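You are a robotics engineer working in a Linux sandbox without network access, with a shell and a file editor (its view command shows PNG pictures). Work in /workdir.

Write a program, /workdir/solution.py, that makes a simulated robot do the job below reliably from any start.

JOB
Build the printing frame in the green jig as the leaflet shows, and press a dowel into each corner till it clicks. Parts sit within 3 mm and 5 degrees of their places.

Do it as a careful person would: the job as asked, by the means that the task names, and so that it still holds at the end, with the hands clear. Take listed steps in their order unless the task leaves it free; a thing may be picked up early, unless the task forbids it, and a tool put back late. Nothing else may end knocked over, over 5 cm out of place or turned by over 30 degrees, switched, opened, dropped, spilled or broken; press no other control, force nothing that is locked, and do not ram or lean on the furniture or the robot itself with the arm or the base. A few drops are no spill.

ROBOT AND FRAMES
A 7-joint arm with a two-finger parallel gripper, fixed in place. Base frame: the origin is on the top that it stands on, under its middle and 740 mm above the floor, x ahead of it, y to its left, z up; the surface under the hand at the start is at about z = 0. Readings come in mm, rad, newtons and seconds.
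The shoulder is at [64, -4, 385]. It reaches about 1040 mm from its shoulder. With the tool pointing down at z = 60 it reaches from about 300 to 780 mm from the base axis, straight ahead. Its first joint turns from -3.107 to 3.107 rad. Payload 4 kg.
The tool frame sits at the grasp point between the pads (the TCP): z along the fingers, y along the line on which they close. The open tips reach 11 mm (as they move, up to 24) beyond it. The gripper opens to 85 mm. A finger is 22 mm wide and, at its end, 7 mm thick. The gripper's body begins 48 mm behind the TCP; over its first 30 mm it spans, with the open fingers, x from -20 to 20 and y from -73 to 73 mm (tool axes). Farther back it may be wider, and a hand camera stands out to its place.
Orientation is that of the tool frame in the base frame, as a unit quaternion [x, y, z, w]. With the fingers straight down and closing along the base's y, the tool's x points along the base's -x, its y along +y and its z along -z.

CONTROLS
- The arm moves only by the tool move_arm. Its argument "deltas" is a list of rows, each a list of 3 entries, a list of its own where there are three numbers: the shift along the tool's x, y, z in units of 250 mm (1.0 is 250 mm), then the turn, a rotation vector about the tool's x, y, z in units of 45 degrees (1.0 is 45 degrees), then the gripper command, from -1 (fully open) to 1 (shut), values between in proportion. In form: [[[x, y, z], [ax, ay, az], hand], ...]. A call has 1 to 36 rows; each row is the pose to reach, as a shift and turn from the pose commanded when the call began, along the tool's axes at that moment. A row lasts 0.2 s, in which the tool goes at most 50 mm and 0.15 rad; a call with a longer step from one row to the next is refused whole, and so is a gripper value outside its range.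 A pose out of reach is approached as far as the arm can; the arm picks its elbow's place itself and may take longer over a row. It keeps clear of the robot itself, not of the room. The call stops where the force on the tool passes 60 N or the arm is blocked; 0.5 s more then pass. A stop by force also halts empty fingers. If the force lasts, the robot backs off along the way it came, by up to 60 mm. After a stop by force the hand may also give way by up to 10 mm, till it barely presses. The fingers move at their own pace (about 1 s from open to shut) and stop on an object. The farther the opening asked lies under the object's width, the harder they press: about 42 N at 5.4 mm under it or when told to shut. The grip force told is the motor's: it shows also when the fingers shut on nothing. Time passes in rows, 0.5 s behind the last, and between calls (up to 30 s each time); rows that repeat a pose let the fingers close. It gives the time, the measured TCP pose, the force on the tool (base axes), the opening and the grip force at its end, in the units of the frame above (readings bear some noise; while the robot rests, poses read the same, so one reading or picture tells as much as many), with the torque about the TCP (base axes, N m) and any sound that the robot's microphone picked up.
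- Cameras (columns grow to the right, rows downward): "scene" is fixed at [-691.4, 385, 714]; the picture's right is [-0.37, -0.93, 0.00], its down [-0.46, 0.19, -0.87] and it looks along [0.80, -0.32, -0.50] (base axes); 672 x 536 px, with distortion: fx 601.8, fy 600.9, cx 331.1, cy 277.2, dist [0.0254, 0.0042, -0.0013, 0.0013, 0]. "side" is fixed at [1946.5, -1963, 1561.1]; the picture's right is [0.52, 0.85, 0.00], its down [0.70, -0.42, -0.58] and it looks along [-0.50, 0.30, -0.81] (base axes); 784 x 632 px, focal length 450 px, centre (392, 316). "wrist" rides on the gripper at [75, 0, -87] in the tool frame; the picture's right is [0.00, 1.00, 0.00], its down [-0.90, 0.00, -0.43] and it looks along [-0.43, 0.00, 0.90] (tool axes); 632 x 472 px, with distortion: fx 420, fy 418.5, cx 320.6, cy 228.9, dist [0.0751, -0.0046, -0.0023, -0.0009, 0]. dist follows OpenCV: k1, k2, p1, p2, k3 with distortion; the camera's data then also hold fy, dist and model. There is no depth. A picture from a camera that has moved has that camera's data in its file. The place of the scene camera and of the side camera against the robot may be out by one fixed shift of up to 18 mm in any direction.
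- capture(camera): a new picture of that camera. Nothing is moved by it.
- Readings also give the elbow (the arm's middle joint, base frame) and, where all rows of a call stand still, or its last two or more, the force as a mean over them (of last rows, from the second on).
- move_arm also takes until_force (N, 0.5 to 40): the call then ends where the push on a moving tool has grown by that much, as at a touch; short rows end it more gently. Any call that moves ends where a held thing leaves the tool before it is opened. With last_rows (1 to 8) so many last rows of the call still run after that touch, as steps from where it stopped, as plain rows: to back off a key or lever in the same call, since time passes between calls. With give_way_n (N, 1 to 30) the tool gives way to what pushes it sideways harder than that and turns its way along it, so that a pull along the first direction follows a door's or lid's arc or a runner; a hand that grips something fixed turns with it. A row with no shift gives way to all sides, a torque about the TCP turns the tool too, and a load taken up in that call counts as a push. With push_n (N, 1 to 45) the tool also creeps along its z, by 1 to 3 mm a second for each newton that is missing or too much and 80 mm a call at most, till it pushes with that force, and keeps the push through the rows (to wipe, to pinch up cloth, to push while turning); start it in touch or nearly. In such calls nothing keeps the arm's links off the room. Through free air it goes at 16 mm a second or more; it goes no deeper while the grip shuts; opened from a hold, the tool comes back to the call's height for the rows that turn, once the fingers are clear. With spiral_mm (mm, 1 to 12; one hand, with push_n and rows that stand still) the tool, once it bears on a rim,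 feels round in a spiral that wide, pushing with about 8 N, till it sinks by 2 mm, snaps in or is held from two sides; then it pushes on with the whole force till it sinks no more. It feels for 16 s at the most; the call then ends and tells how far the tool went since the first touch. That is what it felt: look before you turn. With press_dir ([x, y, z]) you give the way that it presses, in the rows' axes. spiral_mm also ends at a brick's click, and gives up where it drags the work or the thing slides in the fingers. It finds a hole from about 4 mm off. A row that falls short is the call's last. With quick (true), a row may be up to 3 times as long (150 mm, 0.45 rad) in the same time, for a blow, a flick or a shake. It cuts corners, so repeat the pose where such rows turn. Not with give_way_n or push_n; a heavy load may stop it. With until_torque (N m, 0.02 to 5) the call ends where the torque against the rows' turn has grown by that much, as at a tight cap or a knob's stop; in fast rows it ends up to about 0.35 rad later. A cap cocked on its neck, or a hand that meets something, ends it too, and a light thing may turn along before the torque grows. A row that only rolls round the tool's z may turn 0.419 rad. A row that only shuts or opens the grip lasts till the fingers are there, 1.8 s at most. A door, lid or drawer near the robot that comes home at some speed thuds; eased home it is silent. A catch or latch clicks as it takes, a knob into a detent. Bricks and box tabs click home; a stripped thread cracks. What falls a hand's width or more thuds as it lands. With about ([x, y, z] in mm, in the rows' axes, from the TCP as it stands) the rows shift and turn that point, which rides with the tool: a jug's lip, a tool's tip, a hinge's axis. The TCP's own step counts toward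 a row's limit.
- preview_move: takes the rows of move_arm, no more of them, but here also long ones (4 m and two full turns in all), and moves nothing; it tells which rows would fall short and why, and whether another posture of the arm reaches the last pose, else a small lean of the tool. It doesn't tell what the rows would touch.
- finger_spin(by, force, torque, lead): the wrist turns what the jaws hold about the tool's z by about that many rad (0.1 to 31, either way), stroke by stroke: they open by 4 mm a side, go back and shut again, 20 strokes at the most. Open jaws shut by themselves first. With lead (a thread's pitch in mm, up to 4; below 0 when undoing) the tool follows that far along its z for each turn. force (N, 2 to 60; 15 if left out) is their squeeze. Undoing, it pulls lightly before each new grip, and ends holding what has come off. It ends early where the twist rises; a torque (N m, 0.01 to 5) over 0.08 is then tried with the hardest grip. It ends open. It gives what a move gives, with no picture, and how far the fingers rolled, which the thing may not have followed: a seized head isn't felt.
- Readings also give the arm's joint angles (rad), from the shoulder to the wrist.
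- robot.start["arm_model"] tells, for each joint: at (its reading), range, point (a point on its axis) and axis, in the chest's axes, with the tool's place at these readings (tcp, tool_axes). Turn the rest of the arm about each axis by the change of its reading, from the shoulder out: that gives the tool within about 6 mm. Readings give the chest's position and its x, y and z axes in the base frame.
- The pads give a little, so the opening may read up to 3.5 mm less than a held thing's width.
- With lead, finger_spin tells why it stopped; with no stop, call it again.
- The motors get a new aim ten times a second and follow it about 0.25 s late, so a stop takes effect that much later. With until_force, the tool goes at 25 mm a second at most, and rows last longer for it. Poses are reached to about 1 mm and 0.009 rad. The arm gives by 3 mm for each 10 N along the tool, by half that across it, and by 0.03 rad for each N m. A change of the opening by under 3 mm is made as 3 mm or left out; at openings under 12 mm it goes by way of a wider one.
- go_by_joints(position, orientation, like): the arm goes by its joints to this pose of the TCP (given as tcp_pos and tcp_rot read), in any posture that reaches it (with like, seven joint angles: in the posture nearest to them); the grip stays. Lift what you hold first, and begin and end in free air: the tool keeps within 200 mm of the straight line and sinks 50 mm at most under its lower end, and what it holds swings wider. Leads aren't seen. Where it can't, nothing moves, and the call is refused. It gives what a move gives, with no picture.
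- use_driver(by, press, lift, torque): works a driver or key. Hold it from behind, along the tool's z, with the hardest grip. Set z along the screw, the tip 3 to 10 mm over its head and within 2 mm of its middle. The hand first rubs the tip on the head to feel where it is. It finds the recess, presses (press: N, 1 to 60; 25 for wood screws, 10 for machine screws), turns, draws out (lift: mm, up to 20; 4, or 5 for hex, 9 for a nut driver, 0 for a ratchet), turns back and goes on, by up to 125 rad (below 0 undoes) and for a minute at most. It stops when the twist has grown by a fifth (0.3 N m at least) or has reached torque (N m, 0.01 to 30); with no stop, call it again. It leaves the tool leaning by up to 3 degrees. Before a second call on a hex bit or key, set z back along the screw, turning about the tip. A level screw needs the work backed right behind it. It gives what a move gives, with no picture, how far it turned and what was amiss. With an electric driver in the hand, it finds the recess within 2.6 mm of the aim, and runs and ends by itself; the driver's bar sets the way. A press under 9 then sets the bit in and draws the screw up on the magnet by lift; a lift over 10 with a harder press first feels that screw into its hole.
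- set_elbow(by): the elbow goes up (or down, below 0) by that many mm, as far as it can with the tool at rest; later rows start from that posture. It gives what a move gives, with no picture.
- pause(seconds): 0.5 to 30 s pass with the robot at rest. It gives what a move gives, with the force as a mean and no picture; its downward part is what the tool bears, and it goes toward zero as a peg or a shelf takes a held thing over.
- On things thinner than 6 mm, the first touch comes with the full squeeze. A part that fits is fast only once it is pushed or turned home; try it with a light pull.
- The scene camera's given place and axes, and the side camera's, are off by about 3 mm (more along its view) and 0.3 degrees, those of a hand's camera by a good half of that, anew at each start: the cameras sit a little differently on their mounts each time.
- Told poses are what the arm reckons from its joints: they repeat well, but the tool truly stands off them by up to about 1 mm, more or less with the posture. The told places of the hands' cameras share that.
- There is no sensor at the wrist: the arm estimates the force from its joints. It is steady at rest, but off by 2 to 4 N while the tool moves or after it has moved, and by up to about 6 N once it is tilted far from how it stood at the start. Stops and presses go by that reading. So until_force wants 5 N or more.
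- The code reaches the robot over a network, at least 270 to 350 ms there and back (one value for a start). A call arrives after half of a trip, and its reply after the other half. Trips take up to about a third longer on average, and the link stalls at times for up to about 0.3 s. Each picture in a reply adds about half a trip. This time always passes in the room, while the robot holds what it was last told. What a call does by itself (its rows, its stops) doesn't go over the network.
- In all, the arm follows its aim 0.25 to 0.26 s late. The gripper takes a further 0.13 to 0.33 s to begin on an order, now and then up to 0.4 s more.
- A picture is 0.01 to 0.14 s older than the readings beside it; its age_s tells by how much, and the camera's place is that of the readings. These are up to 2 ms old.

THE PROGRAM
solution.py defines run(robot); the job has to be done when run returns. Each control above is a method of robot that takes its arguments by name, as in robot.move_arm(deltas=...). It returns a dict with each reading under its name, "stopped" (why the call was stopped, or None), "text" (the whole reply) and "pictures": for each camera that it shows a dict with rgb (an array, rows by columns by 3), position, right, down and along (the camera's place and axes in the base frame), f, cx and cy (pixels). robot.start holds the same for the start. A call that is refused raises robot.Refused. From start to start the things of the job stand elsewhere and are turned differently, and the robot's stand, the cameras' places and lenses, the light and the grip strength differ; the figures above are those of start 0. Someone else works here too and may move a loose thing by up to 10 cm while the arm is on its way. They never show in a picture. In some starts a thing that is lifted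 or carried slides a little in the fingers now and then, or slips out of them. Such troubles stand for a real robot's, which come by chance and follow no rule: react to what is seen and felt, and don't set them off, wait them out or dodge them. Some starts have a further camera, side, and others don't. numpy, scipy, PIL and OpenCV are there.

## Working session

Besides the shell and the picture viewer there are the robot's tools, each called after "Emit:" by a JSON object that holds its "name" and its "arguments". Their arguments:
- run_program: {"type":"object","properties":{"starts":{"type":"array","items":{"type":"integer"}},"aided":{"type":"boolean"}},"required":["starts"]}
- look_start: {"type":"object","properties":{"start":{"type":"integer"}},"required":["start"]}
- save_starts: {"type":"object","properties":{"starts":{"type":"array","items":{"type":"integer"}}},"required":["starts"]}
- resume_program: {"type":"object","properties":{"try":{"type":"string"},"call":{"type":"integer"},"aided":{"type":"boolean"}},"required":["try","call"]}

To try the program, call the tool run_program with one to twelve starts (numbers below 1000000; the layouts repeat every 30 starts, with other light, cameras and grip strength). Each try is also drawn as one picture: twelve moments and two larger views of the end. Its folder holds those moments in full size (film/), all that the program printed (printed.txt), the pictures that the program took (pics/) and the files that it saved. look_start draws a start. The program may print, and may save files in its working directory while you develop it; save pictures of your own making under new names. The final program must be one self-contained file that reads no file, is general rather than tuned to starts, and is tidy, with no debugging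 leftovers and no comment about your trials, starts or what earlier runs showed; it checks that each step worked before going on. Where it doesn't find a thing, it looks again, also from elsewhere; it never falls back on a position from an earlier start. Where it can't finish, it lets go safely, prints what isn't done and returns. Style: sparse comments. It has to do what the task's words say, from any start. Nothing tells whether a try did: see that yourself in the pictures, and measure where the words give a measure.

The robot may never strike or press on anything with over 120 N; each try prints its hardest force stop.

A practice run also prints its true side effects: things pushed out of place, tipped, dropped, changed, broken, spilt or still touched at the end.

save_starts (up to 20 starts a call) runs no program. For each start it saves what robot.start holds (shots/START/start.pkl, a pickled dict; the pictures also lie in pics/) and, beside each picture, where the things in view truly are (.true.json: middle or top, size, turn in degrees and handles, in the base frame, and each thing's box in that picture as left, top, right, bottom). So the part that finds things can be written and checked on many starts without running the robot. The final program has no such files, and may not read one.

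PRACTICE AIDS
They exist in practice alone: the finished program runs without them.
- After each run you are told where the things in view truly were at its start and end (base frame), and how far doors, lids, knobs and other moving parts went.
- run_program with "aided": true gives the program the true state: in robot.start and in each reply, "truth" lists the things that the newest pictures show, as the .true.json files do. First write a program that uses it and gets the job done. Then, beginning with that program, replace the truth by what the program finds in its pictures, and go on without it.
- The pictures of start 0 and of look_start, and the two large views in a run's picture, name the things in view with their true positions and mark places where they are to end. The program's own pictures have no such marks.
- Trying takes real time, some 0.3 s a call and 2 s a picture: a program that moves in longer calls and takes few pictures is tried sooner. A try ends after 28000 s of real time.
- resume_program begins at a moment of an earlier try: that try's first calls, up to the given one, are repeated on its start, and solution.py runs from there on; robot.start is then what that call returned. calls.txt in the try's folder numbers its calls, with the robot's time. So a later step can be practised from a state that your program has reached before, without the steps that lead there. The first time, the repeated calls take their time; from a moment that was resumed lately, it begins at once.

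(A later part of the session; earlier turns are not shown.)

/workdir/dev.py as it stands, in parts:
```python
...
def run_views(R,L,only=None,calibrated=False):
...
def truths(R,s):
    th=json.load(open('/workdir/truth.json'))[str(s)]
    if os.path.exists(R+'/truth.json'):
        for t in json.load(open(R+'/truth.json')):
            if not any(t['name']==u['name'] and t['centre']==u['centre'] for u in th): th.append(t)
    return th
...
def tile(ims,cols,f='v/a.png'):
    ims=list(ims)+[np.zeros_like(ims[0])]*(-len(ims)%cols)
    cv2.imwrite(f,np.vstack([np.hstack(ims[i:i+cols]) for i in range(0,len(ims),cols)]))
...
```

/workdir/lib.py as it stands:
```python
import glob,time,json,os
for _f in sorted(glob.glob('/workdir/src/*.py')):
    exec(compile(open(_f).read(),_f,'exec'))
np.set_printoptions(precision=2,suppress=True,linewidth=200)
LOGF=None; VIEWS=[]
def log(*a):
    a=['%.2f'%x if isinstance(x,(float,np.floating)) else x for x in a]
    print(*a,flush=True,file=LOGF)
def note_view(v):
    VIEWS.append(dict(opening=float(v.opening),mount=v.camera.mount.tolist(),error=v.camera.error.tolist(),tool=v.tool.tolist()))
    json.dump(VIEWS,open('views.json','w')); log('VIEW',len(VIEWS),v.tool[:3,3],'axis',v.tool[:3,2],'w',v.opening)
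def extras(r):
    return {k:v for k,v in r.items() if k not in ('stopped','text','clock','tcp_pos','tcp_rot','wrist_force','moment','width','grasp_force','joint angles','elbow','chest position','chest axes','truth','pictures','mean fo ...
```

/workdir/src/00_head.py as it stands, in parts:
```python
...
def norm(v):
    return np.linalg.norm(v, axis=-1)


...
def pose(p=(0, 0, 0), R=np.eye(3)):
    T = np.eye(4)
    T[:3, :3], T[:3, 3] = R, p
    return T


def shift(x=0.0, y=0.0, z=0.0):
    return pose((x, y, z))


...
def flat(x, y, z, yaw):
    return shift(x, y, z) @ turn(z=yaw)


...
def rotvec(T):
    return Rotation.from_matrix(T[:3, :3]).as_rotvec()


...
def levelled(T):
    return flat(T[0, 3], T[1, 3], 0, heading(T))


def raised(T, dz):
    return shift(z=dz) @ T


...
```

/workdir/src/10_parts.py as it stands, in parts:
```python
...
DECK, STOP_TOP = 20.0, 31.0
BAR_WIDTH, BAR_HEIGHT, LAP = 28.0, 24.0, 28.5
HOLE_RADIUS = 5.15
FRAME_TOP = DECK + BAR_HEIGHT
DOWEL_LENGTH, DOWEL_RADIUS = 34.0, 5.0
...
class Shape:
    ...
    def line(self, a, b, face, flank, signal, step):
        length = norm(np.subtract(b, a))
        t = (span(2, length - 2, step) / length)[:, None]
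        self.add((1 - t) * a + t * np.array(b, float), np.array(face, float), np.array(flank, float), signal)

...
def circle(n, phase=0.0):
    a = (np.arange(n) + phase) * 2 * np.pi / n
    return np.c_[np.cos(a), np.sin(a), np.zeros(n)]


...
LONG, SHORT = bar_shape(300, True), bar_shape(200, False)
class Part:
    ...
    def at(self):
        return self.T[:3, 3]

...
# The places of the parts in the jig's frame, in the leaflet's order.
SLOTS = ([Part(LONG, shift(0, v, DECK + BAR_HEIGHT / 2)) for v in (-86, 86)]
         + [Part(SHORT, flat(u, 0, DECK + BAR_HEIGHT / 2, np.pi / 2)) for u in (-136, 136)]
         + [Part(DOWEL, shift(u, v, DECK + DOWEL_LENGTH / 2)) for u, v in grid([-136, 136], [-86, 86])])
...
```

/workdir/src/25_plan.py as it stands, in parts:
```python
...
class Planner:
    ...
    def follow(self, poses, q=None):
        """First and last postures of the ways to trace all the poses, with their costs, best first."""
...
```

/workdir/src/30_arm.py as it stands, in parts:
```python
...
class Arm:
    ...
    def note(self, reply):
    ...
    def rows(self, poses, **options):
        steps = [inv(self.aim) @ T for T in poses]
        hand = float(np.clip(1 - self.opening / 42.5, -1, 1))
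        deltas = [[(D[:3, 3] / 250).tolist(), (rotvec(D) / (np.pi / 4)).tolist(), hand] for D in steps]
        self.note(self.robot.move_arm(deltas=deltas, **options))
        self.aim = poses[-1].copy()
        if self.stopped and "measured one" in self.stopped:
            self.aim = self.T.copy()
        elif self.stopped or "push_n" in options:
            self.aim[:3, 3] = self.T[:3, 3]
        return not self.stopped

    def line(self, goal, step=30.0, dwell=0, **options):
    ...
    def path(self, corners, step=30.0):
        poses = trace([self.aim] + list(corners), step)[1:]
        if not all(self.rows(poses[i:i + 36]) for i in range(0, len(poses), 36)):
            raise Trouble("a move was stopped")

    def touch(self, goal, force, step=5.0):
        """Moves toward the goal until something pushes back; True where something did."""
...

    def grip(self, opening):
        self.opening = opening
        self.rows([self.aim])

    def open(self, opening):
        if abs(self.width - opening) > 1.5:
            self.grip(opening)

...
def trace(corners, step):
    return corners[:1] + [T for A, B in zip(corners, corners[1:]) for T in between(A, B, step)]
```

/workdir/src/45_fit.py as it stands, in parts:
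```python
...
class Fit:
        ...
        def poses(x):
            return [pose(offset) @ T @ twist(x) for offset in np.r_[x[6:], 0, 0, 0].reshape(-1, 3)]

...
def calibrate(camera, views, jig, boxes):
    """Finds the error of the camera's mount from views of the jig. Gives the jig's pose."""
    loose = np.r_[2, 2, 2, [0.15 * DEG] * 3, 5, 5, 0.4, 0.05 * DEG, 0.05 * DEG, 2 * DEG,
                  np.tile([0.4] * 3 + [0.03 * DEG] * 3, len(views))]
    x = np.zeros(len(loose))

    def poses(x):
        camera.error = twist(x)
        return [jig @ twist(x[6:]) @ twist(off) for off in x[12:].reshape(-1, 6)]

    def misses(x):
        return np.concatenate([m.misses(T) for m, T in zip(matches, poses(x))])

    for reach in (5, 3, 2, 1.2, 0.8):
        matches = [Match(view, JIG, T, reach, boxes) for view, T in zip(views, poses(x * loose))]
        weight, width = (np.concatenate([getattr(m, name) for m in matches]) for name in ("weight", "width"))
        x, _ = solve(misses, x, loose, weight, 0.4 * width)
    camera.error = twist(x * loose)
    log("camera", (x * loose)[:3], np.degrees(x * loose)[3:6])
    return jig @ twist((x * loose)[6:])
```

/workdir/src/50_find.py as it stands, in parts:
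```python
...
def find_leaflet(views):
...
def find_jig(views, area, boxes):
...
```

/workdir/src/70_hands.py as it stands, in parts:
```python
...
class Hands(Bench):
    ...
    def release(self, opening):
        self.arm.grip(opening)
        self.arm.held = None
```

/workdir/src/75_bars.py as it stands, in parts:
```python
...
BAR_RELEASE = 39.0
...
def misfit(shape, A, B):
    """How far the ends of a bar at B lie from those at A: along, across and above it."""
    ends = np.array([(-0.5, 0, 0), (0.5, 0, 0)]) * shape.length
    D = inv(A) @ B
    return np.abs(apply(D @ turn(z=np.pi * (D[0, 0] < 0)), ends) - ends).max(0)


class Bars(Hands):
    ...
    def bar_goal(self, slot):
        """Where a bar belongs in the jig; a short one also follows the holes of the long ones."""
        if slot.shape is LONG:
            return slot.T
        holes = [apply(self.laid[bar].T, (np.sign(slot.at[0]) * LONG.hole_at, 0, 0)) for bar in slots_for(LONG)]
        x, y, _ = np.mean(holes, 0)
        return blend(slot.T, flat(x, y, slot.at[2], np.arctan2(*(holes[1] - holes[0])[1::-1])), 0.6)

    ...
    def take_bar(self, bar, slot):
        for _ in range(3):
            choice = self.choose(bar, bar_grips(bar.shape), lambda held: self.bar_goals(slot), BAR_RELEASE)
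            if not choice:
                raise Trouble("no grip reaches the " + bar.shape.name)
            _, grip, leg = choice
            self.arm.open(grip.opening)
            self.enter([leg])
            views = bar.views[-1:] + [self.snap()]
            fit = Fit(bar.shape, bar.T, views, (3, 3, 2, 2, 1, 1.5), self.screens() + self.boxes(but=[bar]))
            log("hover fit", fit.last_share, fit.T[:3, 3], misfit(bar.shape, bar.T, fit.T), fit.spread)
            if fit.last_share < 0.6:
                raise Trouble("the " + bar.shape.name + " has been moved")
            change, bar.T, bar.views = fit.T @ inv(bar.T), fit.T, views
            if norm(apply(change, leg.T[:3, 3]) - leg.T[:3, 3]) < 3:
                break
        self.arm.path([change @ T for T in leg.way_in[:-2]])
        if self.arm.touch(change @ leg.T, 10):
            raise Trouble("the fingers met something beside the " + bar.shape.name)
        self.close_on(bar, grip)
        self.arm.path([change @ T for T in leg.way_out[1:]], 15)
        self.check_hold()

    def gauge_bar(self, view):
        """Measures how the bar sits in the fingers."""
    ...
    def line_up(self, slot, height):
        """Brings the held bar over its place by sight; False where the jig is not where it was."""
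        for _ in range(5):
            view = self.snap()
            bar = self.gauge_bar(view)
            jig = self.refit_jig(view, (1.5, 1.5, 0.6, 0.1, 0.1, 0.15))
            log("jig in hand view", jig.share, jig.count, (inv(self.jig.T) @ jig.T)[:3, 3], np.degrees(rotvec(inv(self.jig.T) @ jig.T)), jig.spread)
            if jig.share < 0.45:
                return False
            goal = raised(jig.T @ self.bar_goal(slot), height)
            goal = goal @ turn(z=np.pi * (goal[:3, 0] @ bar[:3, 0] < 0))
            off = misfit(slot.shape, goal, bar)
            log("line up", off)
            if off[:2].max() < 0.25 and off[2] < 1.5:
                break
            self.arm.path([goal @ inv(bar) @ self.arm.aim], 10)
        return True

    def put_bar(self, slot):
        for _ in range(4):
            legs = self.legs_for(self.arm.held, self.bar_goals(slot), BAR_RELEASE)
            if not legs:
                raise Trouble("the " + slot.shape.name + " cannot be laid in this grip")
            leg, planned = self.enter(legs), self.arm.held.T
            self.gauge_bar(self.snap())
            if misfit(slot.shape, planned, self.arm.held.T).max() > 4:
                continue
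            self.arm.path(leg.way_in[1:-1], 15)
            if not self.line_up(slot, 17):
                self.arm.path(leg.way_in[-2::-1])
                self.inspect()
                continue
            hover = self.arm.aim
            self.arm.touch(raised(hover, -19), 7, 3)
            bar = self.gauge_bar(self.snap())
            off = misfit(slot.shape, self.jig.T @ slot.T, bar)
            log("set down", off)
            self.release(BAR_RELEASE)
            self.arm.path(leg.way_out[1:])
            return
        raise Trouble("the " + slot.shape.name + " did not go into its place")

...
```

```bash
cd /workdir && grep -v "sift" runs/011_start1/log.txt | sed -n '/survey time/,$p' | grep -v VIEW | cut -c1-200 | tail -n +12
```

```text
   . 96.70 [389.4 327.3 199.4] [ 0.03  0.19 -0.98] F [-1.3  1.6 -3.5] w 28.10  
   . 98.90 [428.1  83.8 190.6] [ 0.04  0.09 -1.  ] F [-0.6 -0.3 -2.2] w 28.10  
   . 100.90 [ 476.9 -164.7  132.7] [ 0.  0. -1.] F [ 0.   0.8 -2.1] w 28.10  
gauge 0.96 75 [ 0.67  0.96 18.14] [-0.12 -0.39 -5.25] [ 0.02 -4.93  0.22] [0.05 0.06 0.23 0.23 0.13 0.02]
   . 103.20 [ 476.1 -165.2  132.7] [ 0.04  0.07 -1.  ] F [ 0.5  2.3 -0.4] w 28.10  
gauge 0.98 77 [0.02 0.05 0.48] [ 0.02 -0.02 -0.21] [-0.03 -0.1   0.01] [0.05 0.06 0.21 0.23 0.12 0.02]
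   . 105.80 [ 476.4 -165.7   70. ] [ 0.04  0.07 -1.  ] F [-0.9  2.1 -1.2] w 28.10  
gauge 1.00 79 [0.01 0.05 0.09] [-0.01 -0.03 -0.06] [-0.09 -0.01  0.01] [0.05 0.06 0.21 0.23 0.12 0.02]
jig in hand view 0.90 18 [-0.83  0.86 -0.28] [-0.   -0.01  0.  ] [0.18 0.21 0.46 0.09 0.1  0.08]
line up [0.59 1.13 0.97]
   . 107.40 [ 474.5 -165.2   70.3] [ 0.05  0.08 -1.  ] F [-1.9  0.9 -2. ] w 28.10  
gauge 1.00 79 [0.   0.   0.01] [-0. -0. -0.] [-0.02 -0.    0.  ] [0.05 0.06 0.21 0.23 0.12 0.02]
jig in hand view 0.90 18 [-0.95  0.5  -0.02] [-0.01 -0.01 -0.05] [0.18 0.21 0.45 0.09 0.1  0.08]
line up [0.43 0.47 0.25]
   . 109.00 [ 475.  -166.4   69.8] [ 0.05  0.08 -1.  ] F [-0.8  1.  -2.9] w 28.10  
gauge 1.00 79 [0.   0.01 0.01] [-0.   -0.   -0.01] [-0.01 -0.    0.  ] [0.05 0.06 0.21 0.23 0.12 0.02]
jig in hand view 0.95 19 [-0.94  0.77  0.01] [-0.   -0.   -0.05] [0.18 0.21 0.45 0.09 0.1  0.08]
line up [0.29 0.58 0.25]
   . 110.70 [ 475.  -166.4   70.2] [ 0.04  0.07 -1.  ] F [-0.4 -0.5 -1.7] w 28.10  
gauge 1.00 79 [0.   0.01 0.02] [ 0.    0.   -0.01] [ 0.01 -0.01 -0.  ] [0.05 0.06 0.21 0.23 0.12 0.02]
jig in hand view 0.95 19 [-1.08  0.59 -0.1 ] [-0.   -0.01 -0.03] [0.18 0.21 0.45 0.09 0.1  0.08]
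line up [0.4  1.21 0.36]
   . 112.40 [ 474.6 -165.2   71. ] [ 0.04  0.07 -1.  ] F [-0.7 -0.6 -2.2] w 28.10  
gauge 1.00 79 [0.   0.01 0.02] [ 0.   -0.    0.01] [-0.  0.  0.] [0.05 0.06 0.21 0.23 0.12 0.02]
jig in hand view 0.90 18 [-0.99  0.69 -0.04] [-0.01 -0.   -0.03] [0.18 0.21 0.46 0.09 0.1  0.08]
line up [0.19 0.57 0.51]
   . 114.00 [ 475.  -166.    69.9] [ 0.04  0.07 -1.  ] F [ 0.4 -0.8 -1.7] w 28.10  
   . 116.30 [ 474.9 -165.8   52.6] [ 0.05  0.08 -1.  ] F [-3.   1.1  3.3] w 28.10  
gauge 1.00 79 [0.03 0.09 0.63] [-0.03 -0.01  0.18] [0.06 0.17 0.03] [0.05 0.06 0.21 0.23 0.12 0.02]
set down [0.87 0.43 1.04]
   . 118.90 [ 474.8 -165.8   52.5] [ 0.04  0.07 -1.  ] F [-1.   1.9 -0.7] w 38.70  
   . 120.50 [ 476.4 -165.5  134.3] [ 0.05  0.07 -1.  ] F [-0.1 -0.4 -2. ] w 38.70  
   . 122.20 [ 475.6 -166.2  133.3] [ 0.04  0.07 -1.  ] F [-2.   0.4 -2. ] w 84.80  
   . 125.20 [ 446.6 -100.4  230.7] [ 0.13 -0.02 -0.99] F [0.9 1.3 0.2] w 84.80  
   . 127.70 [385.4 -54.1 326.9] [ 0.26 -0.1  -0.96] F [ 0.1  0.2 -0.4] w 84.80  
inspect jig 0.90 [430.42 -72.17  -1.39] 60.18
check 1.00 [0.71 0.31 0.33] [ -0.71 -85.69  31.68]
===== long bar [ 0. 86. 32.]
choose (np.float64(1.1440386357831391), np.float64(0.0), array([-56.  ,   0.  ,  20.84]), array([ 0.  , -0.01, -1.  ]), 1)
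   . 130.60 [385.6 -54.2 326.7] [ 0.26 -0.1  -0.96] F [ 0.4  0.2 -0.4] w 46.00  
   . 134.10 [263.8 293.7 120.7] [ 0.   -0.01 -1.  ] F [ 0.7  1.5 -3.4] w 46.00  
hover fit 0.95 [223.41 254.32  16.61] [0.59 3.24 3.79] [0.05 0.04 0.15 0.22 0.05 0.02]
choose (np.float64(1.1431819918998234), np.float64(0.0), array([-56.  ,   0.  ,  20.84]), array([-0.,  0., -1.]), 1)
   . 136.30 [263.3 293.6 117.4] [-0.  0. -1.] F [-0.2  0.3 -3.5] w 46.00  
hover fit 1.00 [223.31 254.59  15.94] [0.12 0.3  1.58] [0.05 0.04 0.22 0.22 0.07 0.01]
   . 138.50 [262.5 294.   68.5] [-0.01 -0.   -1.  ] F [-0.2 -0.4 -0.3] w 46.00  
   . 140.70 [262.3 294.5  36.2] [-0.01 -0.   -1.  ] F [ 0.   0.1 -0.3] w 46.00  
   . 142.50 [262.4 294.8  36.6] [-0.  0. -1.] F [-0.5  1.2  0.7] w 28.10  
   . 145.20 [293.5 294.2 116.9] [-0.01  0.   -1.  ] F [ 0.2  0.8 -4.3] w 28.10  
   . 147.90 [370.3 161.9 124.8] [-0.  0. -1.] F [ 0.4  0.6 -3.7] w 28.10  
   . 150.30 [383.2  19.3 132.7] [-0. -0. -1.] F [ 0.   0.1 -2.8] w 28.10  
gauge 1.00 65 [0.07 1.43 0.99] [-0.07 -0.56  0.45] [-0.08 -0.21  0.33] [0.04 0.08 0.31 0.24 0.16 0.03]
   . 152.90 [383.2  19.5  69.5] [-0. -0. -1.] F [ 0.5 -0.9 -2.5] w 28.10  
gauge 0.98 62 [0.01 0.02 0.19] [ 0.01 -0.01  0.15] [-0.21  0.01  0.  ] [0.04 0.08 0.3  0.24 0.16 0.03]
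jig in hand view 0.95 19 [-0.72  0.05 -0.04] [-0.02  0.   -0.  ] [0.16 0.21 0.46 0.09 0.1  0.08]
line up [0.55 0.17 0.93]
   . 154.50 [383.4  19.3  68.7] [-0. -0. -1.] F [-0.2 -0.9 -1.8] w 28.10  
gauge 0.98 62 [0.   0.02 0.04] [-0.   -0.01  0.02] [-0.03  0.01  0.  ] [0.04 0.08 0.3  0.24 0.16 0.03]
jig in hand view 0.95 19 [-0.68  0.08 -0.05] [-0.01  0.01 -0.05] [0.16 0.21 0.46 0.09 0.1  0.08]
line up [0.54 0.52 0.14]
   . 156.10 [382.5  18.5  68.6] [-0. -0. -1.] F [-0.3 -1.  -3.2] w 28.10  
gauge 0.99 63 [0.   0.02 0.02] [ 0.    0.01 -0.01] [ 0.   -0.   -0.01] [0.04 0.08 0.3  0.24 0.16 0.03]
jig in hand view 1.00 20 [-1.11 -0.2  -0.25] [-0.02  0.02 -0.01] [0.16 0.21 0.45 0.09 0.1  0.08]
line up [0.22 0.29 0.21]
   . 157.70 [382.5  18.4  68.8] [-0. -0. -1.] F [-0.6 -1.1 -3. ] w 28.10  
gauge 0.99 63 [0.   0.02 0.01] [-0.    0.01  0.01] [ 0.02 -0.   -0.  ] [0.04 0.08 0.3  0.24 0.16 0.03]
jig in hand view 1.00 20 [-1.15 -0.18 -0.29] [-0.01  0.02 -0.01] [0.16 0.21 0.45 0.09 0.1  0.08]
line up [0.17 0.26 0.2 ]
   . 159.40 [384.1  18.1  68.5] [-0. -0. -1.] F [-1.4  1.1 -2.6] w 28.10  
gauge 0.98 62 [0.   0.   0.04] [-0.    0.    0.01] [-0.01  0.01  0.  ] [0.04 0.08 0.3  0.24 0.16 0.03]
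jig in hand view 0.86 19 [-0.83  0.24  0.03] [-0.    0.   -0.05] [0.16 0.21 0.46 0.09 0.1  0.08]
line up [0.12 1.36 0.71]
   . 161.00 [382.3  18.9  69.6] [-0.01  0.   -1.  ] F [-1.2  0.3 -2.3] w 28.10  
   . 163.30 [382.8  18.7  51.4] [-0.01  0.   -1.  ] F [ 0.9  1.  -1.6] w 28.10  
gauge 1.00 64 [0.   0.06 0.3 ] [0.   0.02 0.11] [ 0.    0.07 -0.01] [0.04 0.08 0.3  0.24 0.16 0.03]
set down [0.5  0.27 0.52]
   . 165.40 [383.1  18.6  50.6] [-0.01  0.   -1.  ] F [ 0.5  0.2 -2.2] w 38.70  
   . 167.30 [383.9  19.  132.8] [ 0.  0. -1.] F [-0.5  1.7 -3. ] w 38.70  
   . 169.30 [383.9  19.1 132.5] [ 0.  0. -1.] F [-0.5  1.5 -2.6] w 85.30  
   . 173.10 [386.2 -54.3 326.9] [ 0.26 -0.1  -0.96] F [ 1.2 -1.2 -1.8] w 85.30  
inspect jig 0.82 [430.28 -72.14  -1.47] 60.18
check 0.98 [0.28 0.35 0.26] [ 0.28 85.71 31.82]
===== short bar [-136.    0.   32.]
choose (np.float64(0.9562850960638087), np.float64(0.0), array([-28.  ,   0.  ,  20.84]), array([-0.01,  0.02, -1.  ]), 1)
   . 175.80 [386.  -54.2 326.6] [ 0.26 -0.1  -0.96] F [ 1.3 -1.1 -1.7] w 46.00  
   . 178.70 [ 601.7 -134.5  221.8] [ 0.12 -0.06 -0.99] F [-0.1  1.1 -1. ] w 46.00  
   . 181.80 [ 712.9 -225.2  117. ] [-0.01  0.01 -1.  ] F [ 0.5  0.4 -2.2] w 46.00  
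hover fit 1.00 [ 687.38 -238.48   16.21] [0.66 0.23 0.54] [0.06 0.14 0.18 0.73 0.11 0.02]
   . 184.00 [ 711.1 -224.4   68.4] [-0.01  0.   -1.  ] F [-1.1  2.  -2.7] w 46.00  
   . 186.20 [ 711.9 -224.6   36.9] [-0.01  0.   -1.  ] F [-0.1  0.4 -0.5] w 46.00  
   . 187.80 [ 712.1 -224.7   37.1] [-0.01  0.   -1.  ] F [ 0.   0.2 -0.4] w 28.10  
   . 190.30 [ 711.6 -224.5  117. ] [-0.01  0.   -1.  ] F [-0.6  1.2 -3.1] w 28.10  
   . 193.40 [ 564.4 -192.2  124.8] [-0.09  0.07 -0.99] F [-0.9  0.1 -1.7] w 28.10  
   . 196.20 [ 386.9 -204.1  132.7] [-0.  0. -1.] F [ 0.9  0.8 -3.2] w 28.10  
gauge 0.86 68 [0.39 0.6  2.84] [-0.37 -0.28 -1.1 ] [ 0.59 -1.    0.19] [0.07 0.16 0.25 0.87 0.2  0.03]
   . 198.60 [ 386.6 -204.1   69.5] [-0.  0. -1.] F [-0.7  1.9 -1.6] w 28.10  
gauge 0.95 70 [0.05 0.25 2.02] [-0.04  0.15  0.84] [ 0.23  0.67 -0.06] [0.06 0.15 0.25 0.81 0.19 0.03]
jig in hand view 0.98 51 [-1.4   0.62 -1.54] [ 0.07 -0.02  0.13] [0.12 0.18 0.27 0.07 0.09 0.07]
line up [0.08 1.51 1.63]
   . 200.20 [ 386.5 -205.2   68.4] [-0.01 -0.01 -1.  ] F [ 0.7  0.7 -0.6] w 28.10  
gauge 1.00 71 [0.04 0.02 0.2 ] [-0.04  0.01  0.07] [0.04 0.08 0.01] [0.06 0.15 0.26 0.81 0.2  0.03]
jig in hand view 0.92 45 [-1.4   0.63 -1.03] [0.09 0.   0.04] [0.13 0.18 0.34 0.1  0.09 0.07]
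line up [0.11 0.51 0.65]
   . 201.80 [ 386.3 -205.2   68.5] [-0.01 -0.01 -1.  ] F [ 0.4  0.5 -1. ] w 28.10  
gauge 1.00 72 [0.01 0.02 0.01] [0.01 0.02 0.01] [ 0.15 -0.    0.  ] [0.06 0.15 0.24 0.82 0.19 0.03]
jig in hand view 0.96 47 [-1.43  0.66 -1.04] [0.09 0.   0.06] [0.13 0.18 0.33 0.1  0.09 0.07]
line up [0.01 0.38 0.57]
   . 203.40 [ 386.6 -205.    69.3] [-0.02 -0.02 -1.  ] F [ 0.3  0.8 -1.8] w 28.10  
gauge 0.96 67 [0.04 0.02 0.24] [ 0.04  0.01 -0.01] [ 0.07 -0.13 -0.01] [0.07 0.15 0.26 0.82 0.21 0.03]
jig in hand view 0.96 49 [-1.28  0.25 -1.23] [0.03 0.   0.03] [0.11 0.16 0.29 0.08 0.09 0.06]
line up [0.04 0.7  0.9 ]
   . 205.10 [ 386.5 -205.3   69.1] [-0.01 -0.01 -1.  ] F [ 0.1  0.2 -2.3] w 28.10  
gauge 0.89 66 [0.   0.05 0.22] [-0.    0.02  0.02] [0.11 0.12 0.02] [0.07 0.15 0.26 0.82 0.2  0.03]
jig in hand view 0.94 46 [-1.33  0.66 -0.95] [0.09 0.01 0.08] [0.13 0.18 0.33 0.1  0.09 0.07]
line up [0.13 0.23 0.21]
   . 207.30 [ 386.7 -204.9   64. ] [-0.01 -0.01 -1.  ] F [ 1.9  1.9 -1.5] w 28.10 stopped in row 4: the force on the tool changed by as much as was aske {'stopped in row 4': "the force on the tool cha
   . 208.80 [ 386.8 -204.6   63.1] [-0.01 -0.01 -1.  ] F [ 0.6  2.3 -1.7] w 28.10 stopped in row 3: the force on the tool changed by as much as was aske {'stopped in row 3': "the force on the tool cha
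gauge 1.00 75 [0.1  0.34 4.06] [-0.04 -0.08 -0.67] [ 0.4  -1.94  0.16] [0.06 0.14 0.22 0.78 0.17 0.03]
set down [ 0.28  1.43 12.75]
   . 210.80 [ 386.9 -204.7   63.3] [-0.01 -0.01 -1.  ] F [ 0.6  2.1 -1.3] w 38.70  
   . 212.60 [ 386.3 -204.2  133.6] [ 0. -0. -1.] F [ 0.   0.4 -1. ] w 38.70  
   . 214.40 [ 386.1 -204.3  133.1] [ 0.  0. -1.] F [ 0.1  0.6 -2.2] w 84.80  
   . 217.50 [393.1 -96.  230.3] [ 0.06  0.07 -1.  ] F [ 1.5 -1.2 -1.5] w 84.80  
   . 220.30 [385.7 -54.5 326.3] [ 0.25 -0.11 -0.96] F [ 0.1  1.4 -1.5] w 84.80  
inspect jig 0.84 [429.9  -72.2   -1.26] 60.18
check 0.33 [0.5  7.36 0.31] [-140.51   -0.46   32.27]
```

```bash
cd /workdir && cp solution.py main_bars.py && cat > solution.py <<'E'
exec(open('/workdir/lib.py').read())
def run(robot):
    global LOGF,log
    F=open('log.txt','w'); log=lambda *a:None
    a=Arm(robot)
    def rep(tag):
        print(tag,'err',a.T[:3,3]-a.aim[:3,3],np.degrees(rotvec(a.T@inv(a.aim))),'F',a.force,'t',a.reply['clock'],a.stopped or '',file=F,flush=True)
    for p in ((400,0,200),(300,250,200)):
        T=flat(*p,0.6)@DOWNWARD
        f,_,c=a.planner.follow([T]); a.go(T,f[0]); rep('joint')
        for i in range(4): a.rows([T]); rep('same')
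        for i in range(3): a.rows([T]*5); rep('same5')
        for i in range(2): a.note(robot.pause(seconds=2)); rep('pause')
        for i in range(6): a.rows([shift(0.3*(i+1))@T]); rep('x+0.3')
        for i in range(4): a.rows([shift(0.3*(i+1))@T]*4); rep('x+0.3 x4')
        for step,kw in ((15,{}),(3,{}),(1,{}),(3,dict(until_force=15))):
            for i in range(2):
                a.line(raised(T,10),10); rep('  up')
                a.line(T,step,**kw); rep('down %s %s'%(step,kw))
        a.line(raised(T,10),10)
        for i in range(5): a.line(raised(T,8-2*i),2); rep('down by 2')
        for i in range(3):
            a.rows([pose(2*(1-k/12)*np.array([np.cos(k*1.57),np.sin(k*1.57),0]))@T for k in range(13)]); rep('dither')
E
```

```text
(no output)
```

Emit:
{"name": "run_program", "arguments": {"starts": [1]}}

```text
start 1: the program ran to its end; ended at 148 s after 92 calls; force stops 0; side effects: none; picture: runs/012_start1/film.png
truly, at the start (base frame, mm): frame jig middle [429.0, -73.0, 16.0], turned 60.0 degrees; long frame bar middle [224.0, 254.0, 18.0], turned 46.0 degrees; short frame bar middle [687.0, -239.0, 18.0], turned 30.0 degrees; long frame bar middle [329.0, 276.0, 18.0], turned -139.0 degrees; short frame bar middle [702.0, -298.0, 18.0], turned -149.0 degrees; beech dowel middle [668.0, -211.0, 11.0], turned -110.0 degrees; beech dowel middle [707.0, -182.0, 11.0], turned -79.0 degrees; beech dowel middle [565.0, -236.0, 11.0], turned -123.0 degrees; beech dowel middle [719.0, -145.0, 23.0], turned 30.0 degrees; frame leaflet middle [661.0, 168.0, 133.0], turned -44.0 degrees
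truly, at the end (base frame, mm): frame jig middle [429.0, -73.0, 16.0], turned 60.0 degrees; long frame bar middle [224.0, 254.0, 18.0], turned 46.0 degrees; short frame bar middle [687.0, -239.0, 18.0], turned 30.0 degrees; long frame bar middle [329.0, 276.0, 18.0], turned -139.0 degrees; short frame bar middle [702.0, -298.0, 18.0], turned -149.0 degrees; beech dowel middle [668.0, -211.0, 11.0], turned -110.0 degrees; beech dowel middle [565.0, -236.0, 11.0], turned -123.0 degrees; long bar board middle [248.0, 231.0, 3.0], turned -44.0 degrees; frame leaflet middle [661.0, 168.0, 133.0], turned -44.0 degrees
```

```bash
cd /workdir && cat runs/012_start1/log.txt
```

```text
joint err [-0.1  0.   0. ] [-0.25  0.04 -0.08] F [1.9 1.6 0.5] t 8.9 
same err [-0.1 -0.1 -0.3] [-0.4   0.12  0.06] F [1.9 1.6 0.4] t 9.9 
same err [-0.1 -0.1 -0.2] [-0.4   0.12  0.06] F [1.7 1.6 0.5] t 10.9 
same err [-0.1 -0.1 -0.3] [-0.4   0.12  0.06] F [1.7 1.7 0.5] t 12.0 
same err [-0.1 -0.1 -0.3] [-0.4   0.12  0.06] F [1.9 1.7 0.5] t 13.0 
same5 err [-0.1 -0.1 -0.3] [-0.4   0.12  0.06] F [1.9 1.4 0.3] t 14.9 
same5 err [-0.1 -0.1 -0.3] [-0.4   0.12  0.06] F [1.8 1.6 0.4] t 16.7 
same5 err [-0.1 -0.1 -0.3] [-0.4   0.12  0.06] F [1.7 1.6 0.5] t 18.6 
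pause err [-0.1 -0.1 -0.3] [-0.4   0.12  0.06] F [1.7 1.6 0.5] t 21.4 
pause err [-0.1 -0.1 -0.3] [-0.4   0.12  0.06] F [1.8 1.4 0.4] t 24.2 
x+0.3 err [-0.4 -0.1 -0.3] [-0.4   0.12  0.06] F [1.9 1.5 0.3] t 25.2 
x+0.3 err [-0.7 -0.1 -0.3] [-0.4   0.12  0.06] F [1.7 1.6 0.4] t 26.3 
x+0.3 err [-0.1  0.7 -0.5] [-0.4   0.12  0.06] F [ 0.6  0.4 -1.3] t 27.3 
x+0.3 err [ 0.  -0.3 -0.4] [-0.4   0.12  0.06] F [ 0.  -0.6 -1.2] t 28.4 
x+0.3 err [-0.3 -0.2 -0.5] [-0.4   0.12  0.06] F [ 0.  -0.6 -1.2] t 29.4 
x+0.3 err [-0.6 -0.2 -0.5] [-0.4   0.12  0.06] F [-0.1 -0.6 -1.2] t 30.4 
x+0.3 x4 err [-0.1 -0.9 -0.3] [-0.4   0.12  0.06] F [ 0.3 -1.1 -2. ] t 32.0 
x+0.3 x4 err [-0.4 -0.9 -0.4] [-0.4   0.12  0.06] F [ 0.2 -1.  -1.8] t 33.7 
x+0.3 x4 err [ 0.3 -0.3 -0.3] [-0.4   0.12  0.06] F [-0.3 -0.1 -1.8] t 35.3 
x+0.3 x4 err [ 0.  -0.3 -0.2] [-0.4   0.12  0.06] F [-0.2 -0.1 -1.8] t 36.9 
  up err [ 0.2 -0.4  0.5] [-0.25  0.04  0.06] F [ 0.2  1.9 -1.9] t 38.1 
down 15 {} err [-0.7 -0.   0. ] [-0.29  0.15  0.06] F [ 0.9  0.6 -1.4] t 39.2 
  up err [-0.3 -0.3  0.2] [-0.25  0.04  0.06] F [ 1.1  0.6 -0.8] t 40.2 
down 15 {} err [-0.1 -0.1 -0.6] [-0.29  0.15  0.06] F [ 0.2 -1.3 -1.1] t 41.3 
  up err [-0.3 -0.3 -0.2] [-0.25  0.04  0.06] F [ 1.3  0.2 -1.9] t 42.3 
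down 3 {} err [-0.3 -0.  -0.6] [-0.29  0.15  0.06] F [-0.8  1.7 -1.8] t 44.0 
  up err [-0.4 -0.3  0.5] [-0.25  0.04  0.06] F [ 0.   0.5 -2. ] t 45.1 
down 3 {} err [-0.3 -0.2 -0.3] [-0.4   0.12  0.06] F [0.8 1.5 0.7] t 46.7 
  up err [-0.6 -0.2  0.4] [-0.25  0.04  0.06] F [ 1.8  0.8 -2.1] t 47.8 
down 1 {} err [-0.5 -0.4 -0.3] [-0.29  0.15  0.06] F [-0.3  0.4  0.4] t 50.6 
  up err [-0.8 -0.4  0.1] [-0.25  0.04  0.06] F [ 2.  -0.2 -1.8] t 51.6 
down 1 {} err [-0.1 -0.3 -0.1] [-0.29  0.15  0.06] F [-1.2 -0.6 -1.2] t 54.5 
  up err [ 0.1 -0.1  0.4] [-0.25  0.04  0.06] F [ 2.   0.3 -1.8] t 55.5 
down 3 {'until_force': 15} err [-0.8 -0.3 -0.4] [-0.29  0.15  0.06] F [-1.4 -1.3 -1.1] t 57.2 
  up err [-0.1 -0.3 -0.4] [-0.25  0.04  0.06] F [-0.4 -0.5 -1.9] t 58.3 
down 3 {'until_force': 15} err [-0.2 -0.2 -0.1] [-0.4   0.12  0.06] F [ 0.  -0.8 -2.4] t 59.9 
down by 2 err [-0.3 -0.4 -0.3] [-0.29  0.15  0.06] F [-0.2 -0.1 -2.1] t 62.0 
down by 2 err [-0.7 -0.4 -0.2] [-0.29  0.15  0.06] F [-0.4  0.3 -0.9] t 63.0 
down by 2 err [-0.3 -0.3  0.5] [-0.4   0.12  0.06] F [-1.7 -0.4 -0.2] t 64.1 
down by 2 err [ 0.  -0.2  0. ] [-0.29  0.15  0.06] F [-1.7  0.4 -0.5] t 65.1 
down by 2 err [-0.2 -0.4 -0.2] [-0.29  0.15  0.06] F [-0.7  1.2  0.3] t 66.1 
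dither err [-0.1 -0.8 -0.1] [-0.4   0.12  0.06] F [ 0.8  0.9 -2.9] t 69.6 
dither err [-0.2 -0.4  0.2] [-0.4   0.12  0.06] F [ 0.2  1.4 -0.4] t 73.0 
dither err [ 0.  -0.4  0.1] [-0.4   0.12  0.06] F [ 1.1  0.  -2.9] t 76.5 
joint err [-0.1 -0.1 -0.1] [-0.4   0.12  0.06] F [ 1.5  0.3 -0.7] t 79.8 
same err [-0.1  0.  -0.1] [-0.29  0.15  0.06] F [ 1.6  0.3 -0.6] t 80.8 
same err [-0.1  0.  -0.1] [-0.29  0.15  0.06] F [ 1.7  0.3 -0.7] t 81.9 
same err [-0.1  0.  -0.1] [-0.29  0.15  0.06] F [ 1.6  0.3 -0.7] t 83.0 
same err [-0.1  0.  -0.1] [-0.29  0.15  0.06] F [ 1.6  0.4 -0.6] t 84.0 
same5 err [-0.1  0.  -0.1] [-0.29  0.15  0.06] F [ 1.6  0.5 -0.6] t 85.9 
same5 err [-0.1  0.  -0.1] [-0.29  0.15  0.06] F [ 1.6  0.3 -0.6] t 87.8 
same5 err [-0.1  0.  -0.1] [-0.29  0.15  0.06] F [ 1.5  0.3 -0.7] t 89.8 
pause err [-0.1  0.  -0.1] [-0.29  0.15  0.06] F [ 1.5  0.3 -0.7] t 92.6 
pause err [-0.1  0.  -0.1] [-0.29  0.15  0.06] F [ 1.5  0.2 -0.7] t 95.5 
x+0.3 err [-0.4  0.  -0.1] [-0.29  0.15  0.06] F [ 1.5  0.2 -0.7] t 96.5 
x+0.3 err [-0.7  0.  -0.1] [-0.29  0.15  0.06] F [ 1.6  0.2 -0.8] t 97.6 
x+0.3 err [ 0.3  0.6 -0.1] [-0.29  0.15  0.06] F [ 1.6  0.9 -1. ] t 98.6 
x+0.3 err [ 0.  -0.6 -0.5] [-0.29  0.15  0.06] F [ 1.1  1.3 -2.2] t 99.7 
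x+0.3 err [-0.3 -0.5 -0.4] [-0.29  0.15  0.06] F [ 1.2  1.4 -2.1] t 100.7 
x+0.3 err [-0.6 -0.5 -0.4] [-0.29  0.15  0.06] F [ 1.2  1.5 -2.3] t 101.8 
x+0.3 x4 err [-0.3  0.  -0.1] [-0.29  0.15  0.06] F [ 2.5  1.4 -1. ] t 103.4 
x+0.3 x4 err [-0.6  0.  -0.1] [-0.29  0.15  0.06] F [ 2.5  1.5 -1.2] t 105.0 
x+0.3 x4 err [-0.4 -0.4 -0.4] [-0.29  0.15  0.06] F [ 0.8  1.4 -0.1] t 106.7 
x+0.3 x4 err [-0.6 -0.4 -0.4] [-0.29  0.15  0.06] F [ 0.8  1.3 -0.1] t 108.3 
  up err [ 0.4 -0.5  0.2] [-0.14  0.08  0.06] F [ 1.3  0.  -0.9] t 109.5 
down 15 {} err [-0.5 -0.9  0.3] [-0.4   0.12 -0.08] F [ 1.  -1.4 -0.9] t 110.6 
  up err [-0.1 -0.8  0.4] [-0.14  0.08  0.06] F [ 0.   1.7 -3.4] t 111.6 
down 15 {} err [-0.2 -0.4  0.5] [-0.4   0.12  0.06] F [ 0.4  2.5 -2.2] t 112.7 
  up err [ 0.1 -0.3  0.8] [-0.14  0.08  0.06] F [ 1.6  0.7 -2.2] t 113.7 
down 3 {} err [-0.3 -0.8 -0.3] [-0.14  0.08  0.06] F [-1.7 -0.3 -1.9] t 115.4 
  up err [ 0.3 -0.5  0. ] [-0.14  0.08  0.06] F [ 0.7  1.1 -2.1] t 116.4 
down 3 {} err [-0.2 -0.4 -0.4] [-0.14  0.08  0.06] F [ 0.2  2.1 -2.4] t 118.1 
  up err [-0.5 -0.8  0.6] [-0.14  0.08  0.06] F [ 0.   1.  -2.6] t 119.1 
down 1 {} err [-0.1 -0.5  0. ] [-0.14  0.08  0.06] F [-2.1  0.  -3.9] t 122.0 
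  up err [-0.3 -0.7  0.2] [-0.11 -0.03  0.06] F [-0.9  1.1 -1.7] t 123.0 
down 1 {} err [-0.2 -0.5  0.2] [-0.14  0.08  0.06] F [ 1.2  0.4 -0.4] t 125.9 
  up err [ 0.  -0.6  0.1] [-0.11 -0.03  0.06] F [ 1.4  1.8 -2.5] t 126.9 
down 3 {'until_force': 15} err [-0.3 -0.6  0.1] [-0.14  0.08  0.06] F [ 0.4  0.4 -0.8] t 128.5 
  up err [-0.4 -0.5  0.7] [-0.14  0.08  0.06] F [ 0.7  2.1 -1.8] t 129.6 
down 3 {'until_force': 15} err [-0.2 -0.2  0.1] [-0.14  0.08  0.06] F [-0.3  1.6 -0.9] t 131.2 
down by 2 err [-0.1 -0.7 -0.4] [-0.14  0.08  0.06] F [-1.   1.1 -2.1] t 133.3 
down by 2 err [ 0.  -0.6 -0.2] [-0.14  0.08  0.06] F [-1.4  1.4 -2.9] t 134.4 
down by 2 err [-0.2 -0.7 -0.2] [-0.14  0.08  0.06] F [ 0.3  1.  -1.2] t 135.5 
down by 2 err [-0.1 -0.5 -0.4] [-0.14  0.08  0.06] F [ 0.1  0.3 -1.1] t 136.5 
down by 2 err [-0.1 -0.6 -0.4] [-0.14  0.08  0.06] F [-0.1  1.8 -1.9] t 137.6 
dither err [-0.2 -0.7 -0.1] [-0.14  0.08  0.06] F [-0.1  0.9 -1.1] t 141.0 
dither err [-0.4 -0.4 -0.4] [-0.14  0.08  0.06] F [-0.6  0.7 -2.4] t 144.5 
dither err [-0.6 -0.3  0. ] [-0.14  0.08  0.06] F [ 0.5  0.5 -1. ] t 147.9 
```

```bash
cd /workdir && python3 - <<'E'
def sub(f,a,b,n=1):
    s=open(f).read(); assert a in s,(f,a); open(f,'w').write(s.replace(a,b,n))
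sub('src/60_look.py','''        self.jig.T = calibrate(self.camera, views + close, self.jig.T, self.screens())
        self.jig.T = levelled(self.jig.T)
''','''        self.jig.T = levelled(calibrate(self.camera, views + close, self.jig.T, self.screens()))
''')
sub('src/60_look.py','self.jig = Part(JIG, jig.T)','self.jig = Part(JIG, levelled(jig.T))')
E
cat > t6.py <<'E'
import sys
exec(open('lib.py').read()); from dev import *
for s in (0,1,6,7,12,18):
    R='runs/010_start%d'%s; cam,V=run_views(R,globals(),[6,7,8,9,10,13,14],False)
    th=truths(R,s); LOGF=open('/dev/null','w')
    lf=find_leaflet(V[:6]); scr=STAND+Part(LEAFLET,lf.T).boxes; f=find_jig(V[:6],WORKSPACE,scr); LOGF=None
    print(s,'uncal',f.T[:3,3])
    J=calibrate(cam,V[:9],levelled(f.T),scr); print('  jig',J[:3,3],[t['centre'] for t in th if t['name']=='frame jig'][0])
    for v in V[6:9]: print('    ',Fit(JIG,levelled(J),[v],(3,3,3,.05,.05,1),scr).T[:3,3],end='')
    print()
    for n,sh,v in (('long frame bar',LONG,V[9]),('short frame bar',SHORT,V[10])):
        for t in th:
            if t['name']==n:
                T=flat(*t['centre'],t['yaw']*DEG); f=Fit(sh,T,[v],(3,3,3,.1,.1,2),scr); print('    ',n,t['tilt'],f.T[:3,3]-T[:3,3],round(f.share,2),end='')
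        print()
E
python3 t6.py
```

```text
0 uncal [258.24 201.12   2.08]
camera [-0.05  0.42  0.83] [ 0.04  0.14 -0.1 ]
  jig [257.98 200.37  -0.03] [258.0, 201.0, 16.0]
     [258.07 200.32  -0.06]     [258.02 200.25   0.05]     [258.   200.66  -0.13]
     long frame bar 0 [ 0.47 -2.25  5.56] 0.97     long frame bar 0 [-0.61 -0.72  2.53] 0.97
     short frame bar 0 [ 0.69 -0.29  0.8 ] 0.98     short frame bar 0 [ 0.29 -0.86  0.59] 1.0
1 uncal [428.27 -73.37  -1.89]
camera [-1.46 -0.44 -2.89] [ 0.18  0.22 -0.22]
  jig [429.99 -72.11  -0.52] [429.0, -73.0, 16.0]
     [430.02 -72.07  -0.14]     [430.3  -73.06  -0.38]     [430.05 -71.73  -1.08]
     long frame bar 0 [-0.33  0.79 -0.33] 0.98     long frame bar 0 [-0.26  0.49 -0.38] 1.0
     short frame bar 0 [ 0.59  0.95 -0.22] 1.0     short frame bar 0 [ 0.97  0.95 -0.51] 1.0
6 uncal [324.38 291.61   0.09]
camera [ 0.62 -1.47  0.57] [-0.18 -0.05  0.21]
  jig [324.75 290.87  -0.15] [325.0, 290.0, 16.0]
     [324.73 291.02   0.12]     [324.57 290.67  -0.33]     [325.14 290.67   0.35]
     long frame bar 0 [-0.6   0.28  0.44] 0.99     long frame bar 0 [-0.99  0.86  0.1 ] 0.92
     short frame bar 0 [-0.33  0.41  0.87] 0.79     short frame bar 0 [-0.74  0.94  0.69] 0.99
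7 uncal [139.29 406.19  -2.51]
camera [ 0.99 -1.29 -3.35] [0.01 0.07 0.1 ]
  jig [138.72 408.11  -0.2 ] [139.0, 408.0, 16.0]
     [138.58 408.05   0.02]     [138.94 407.96  -0.02]     [138.52 408.07  -0.39]
     long frame bar 0 [ 0.17  0.13 -0.1 ] 1.0     long frame bar 0 [ 0.22  0.06 -0.44] 0.99
     short frame bar 7 [-0.71  2.5  -3.24] 0.88     short frame bar 0 [-0.73  0.23  0.15] 1.0
12 uncal [324.78 239.74   1.25]
camera [1.29 2.36 2.09] [ 0.02 -0.11 -0.08]
  jig [326.17 239.18   0.16] [325.0, 240.0, 16.0]
     [326.17 239.19   0.35]     [326.61 239.46   0.1 ]     [326.07 239.43   0.12]
     long frame bar 0 [ 1.2  -0.8   0.96] 1.0     long frame bar 0 [ 5.81 -9.08 21.84] 0.73
     short frame bar 0 [ 1.   -0.77  1.02] 1.01     short frame bar 0 [ 0.73 -0.79  0.81] 1.0
18 uncal [273.77 289.56   0.88]
camera [0.1  1.18 0.8 ] [-0.03  0.11 -0.1 ]
  jig [275.21 289.59   0.02] [275.0, 290.0, 16.0]
     [275.17 289.92  -0.09]     [275.58 289.72   0.  ]     [275.23 289.77   0.2 ]
     long frame bar 0 [-0.15  0.16  0.68] 0.99     long frame bar 0 [0.37 0.46 0.81] 0.93
     short frame bar 0 [0.51 0.64 0.79] 1.0     short frame bar 0 [ 0.38 -0.03  0.65] 0.98
```

```bash
cd /workdir && python3 - <<'E'
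def sub(f,a,b,n=1):
    s=open(f).read(); assert a in s,(f,a); open(f,'w').write(s.replace(a,b,n))
sub('src/45_fit.py','np.r_[2, 2, 2, [0.15 * DEG] * 3, 5, 5, 0.4,','np.r_[2, 2, 3, [0.15 * DEG] * 3, 5, 5, 0.15,')
sub('src/10_parts.py','FRAME_TOP = DECK + BAR_HEIGHT','BAR_LEVEL = 32.5\nFRAME_TOP = BAR_LEVEL + BAR_HEIGHT / 2')
sub('src/10_parts.py','shift(0, v, DECK + BAR_HEIGHT / 2)','shift(0, v, BAR_LEVEL)')
sub('src/10_parts.py','flat(u, 0, DECK + BAR_HEIGHT / 2, np.pi / 2)','flat(u, 0, BAR_LEVEL, np.pi / 2)')
sub('src/30_arm.py','''        self.aim = poses[-1].copy()
        if self.stopped and "measured one" in self.stopped:
            self.aim = self.T.copy()
        elif self.stopped or "push_n" in options:
            self.aim[:3, 3] = self.T[:3, 3]
        return not self.stopped
''','''        if self.stopped and "row's line" in self.stopped:
            self.aim = min(trace([self.aim] + poses, 0.2), key=lambda T: norm(T[:3, 3] - self.T[:3, 3])).copy()
        elif self.stopped:
            self.aim = self.T.copy()
        elif "push_n" in options:
            self.aim = pose(self.T[:3, 3], poses[-1][:3, :3])
        else:
            self.aim = poses[-1].copy()
        return not self.stopped
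''')
sub('src/30_arm.py','''    def grip(self''','''    def wiggle(self, radius, depth):
        """Circles once or twice while bearing down lightly, so that a part which sits on an edge drops in."""
        centre = raised(self.aim, -depth)
        self.rows([pose(radius * side) @ centre for side in np.tile(circle(10), (2, 1))] + [centre])

    def grip(self''')
sub('src/75_bars.py','''        if slot.shape is LONG:
            return slot.T
''','''        if slot.shape is LONG:
            return shift(y=0.25 * np.sign(slot.at[1])) @ slot.T
''')
sub('src/75_bars.py','''        for _ in range(5):
            view = self.snap()''','''        for _ in range(3):
            view = self.snap()''')
sub('src/75_bars.py','if off[:2].max() < 0.25 and off[2] < 1.5:','if off[:2].max() < 0.45 and off[2] < 1.5:')
sub('src/75_bars.py','''            hover = self.arm.aim
            self.arm.touch(raised(hover, -19), 7, 3)
            bar = self.gauge_bar(self.snap())
            off = misfit(slot.shape, self.jig.T @ slot.T, bar)
            log("set down", off)
            self.release(BAR_RELEASE)
            self.arm.path(leg.way_out[1:])
            return
''','''            if self.seat_bar(slot, raised(self.arm.aim, -18)):
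                self.release(BAR_RELEASE)
                self.arm.path(leg.way_out[1:])
                return
            self.arm.path(leg.way_in[-2::-1], 15)
''')
sub('src/75_bars.py','''    def put_bar(self''','''    def seat_bar(self, slot, goal):
        for radius in (0, 1.2, 2.0):
            if radius:
                self.arm.wiggle(radius, 1.5)
            self.arm.touch(goal, 7, 3)
            off = misfit(slot.shape, self.jig.T @ slot.T, self.gauge_bar(self.snap()))
            log("set down", radius, off)
            if off[2] < 4.5:
                return True
        return False

    def put_bar(self''')
E
cp main_bars.py solution.py
```

```text
(no output)
```

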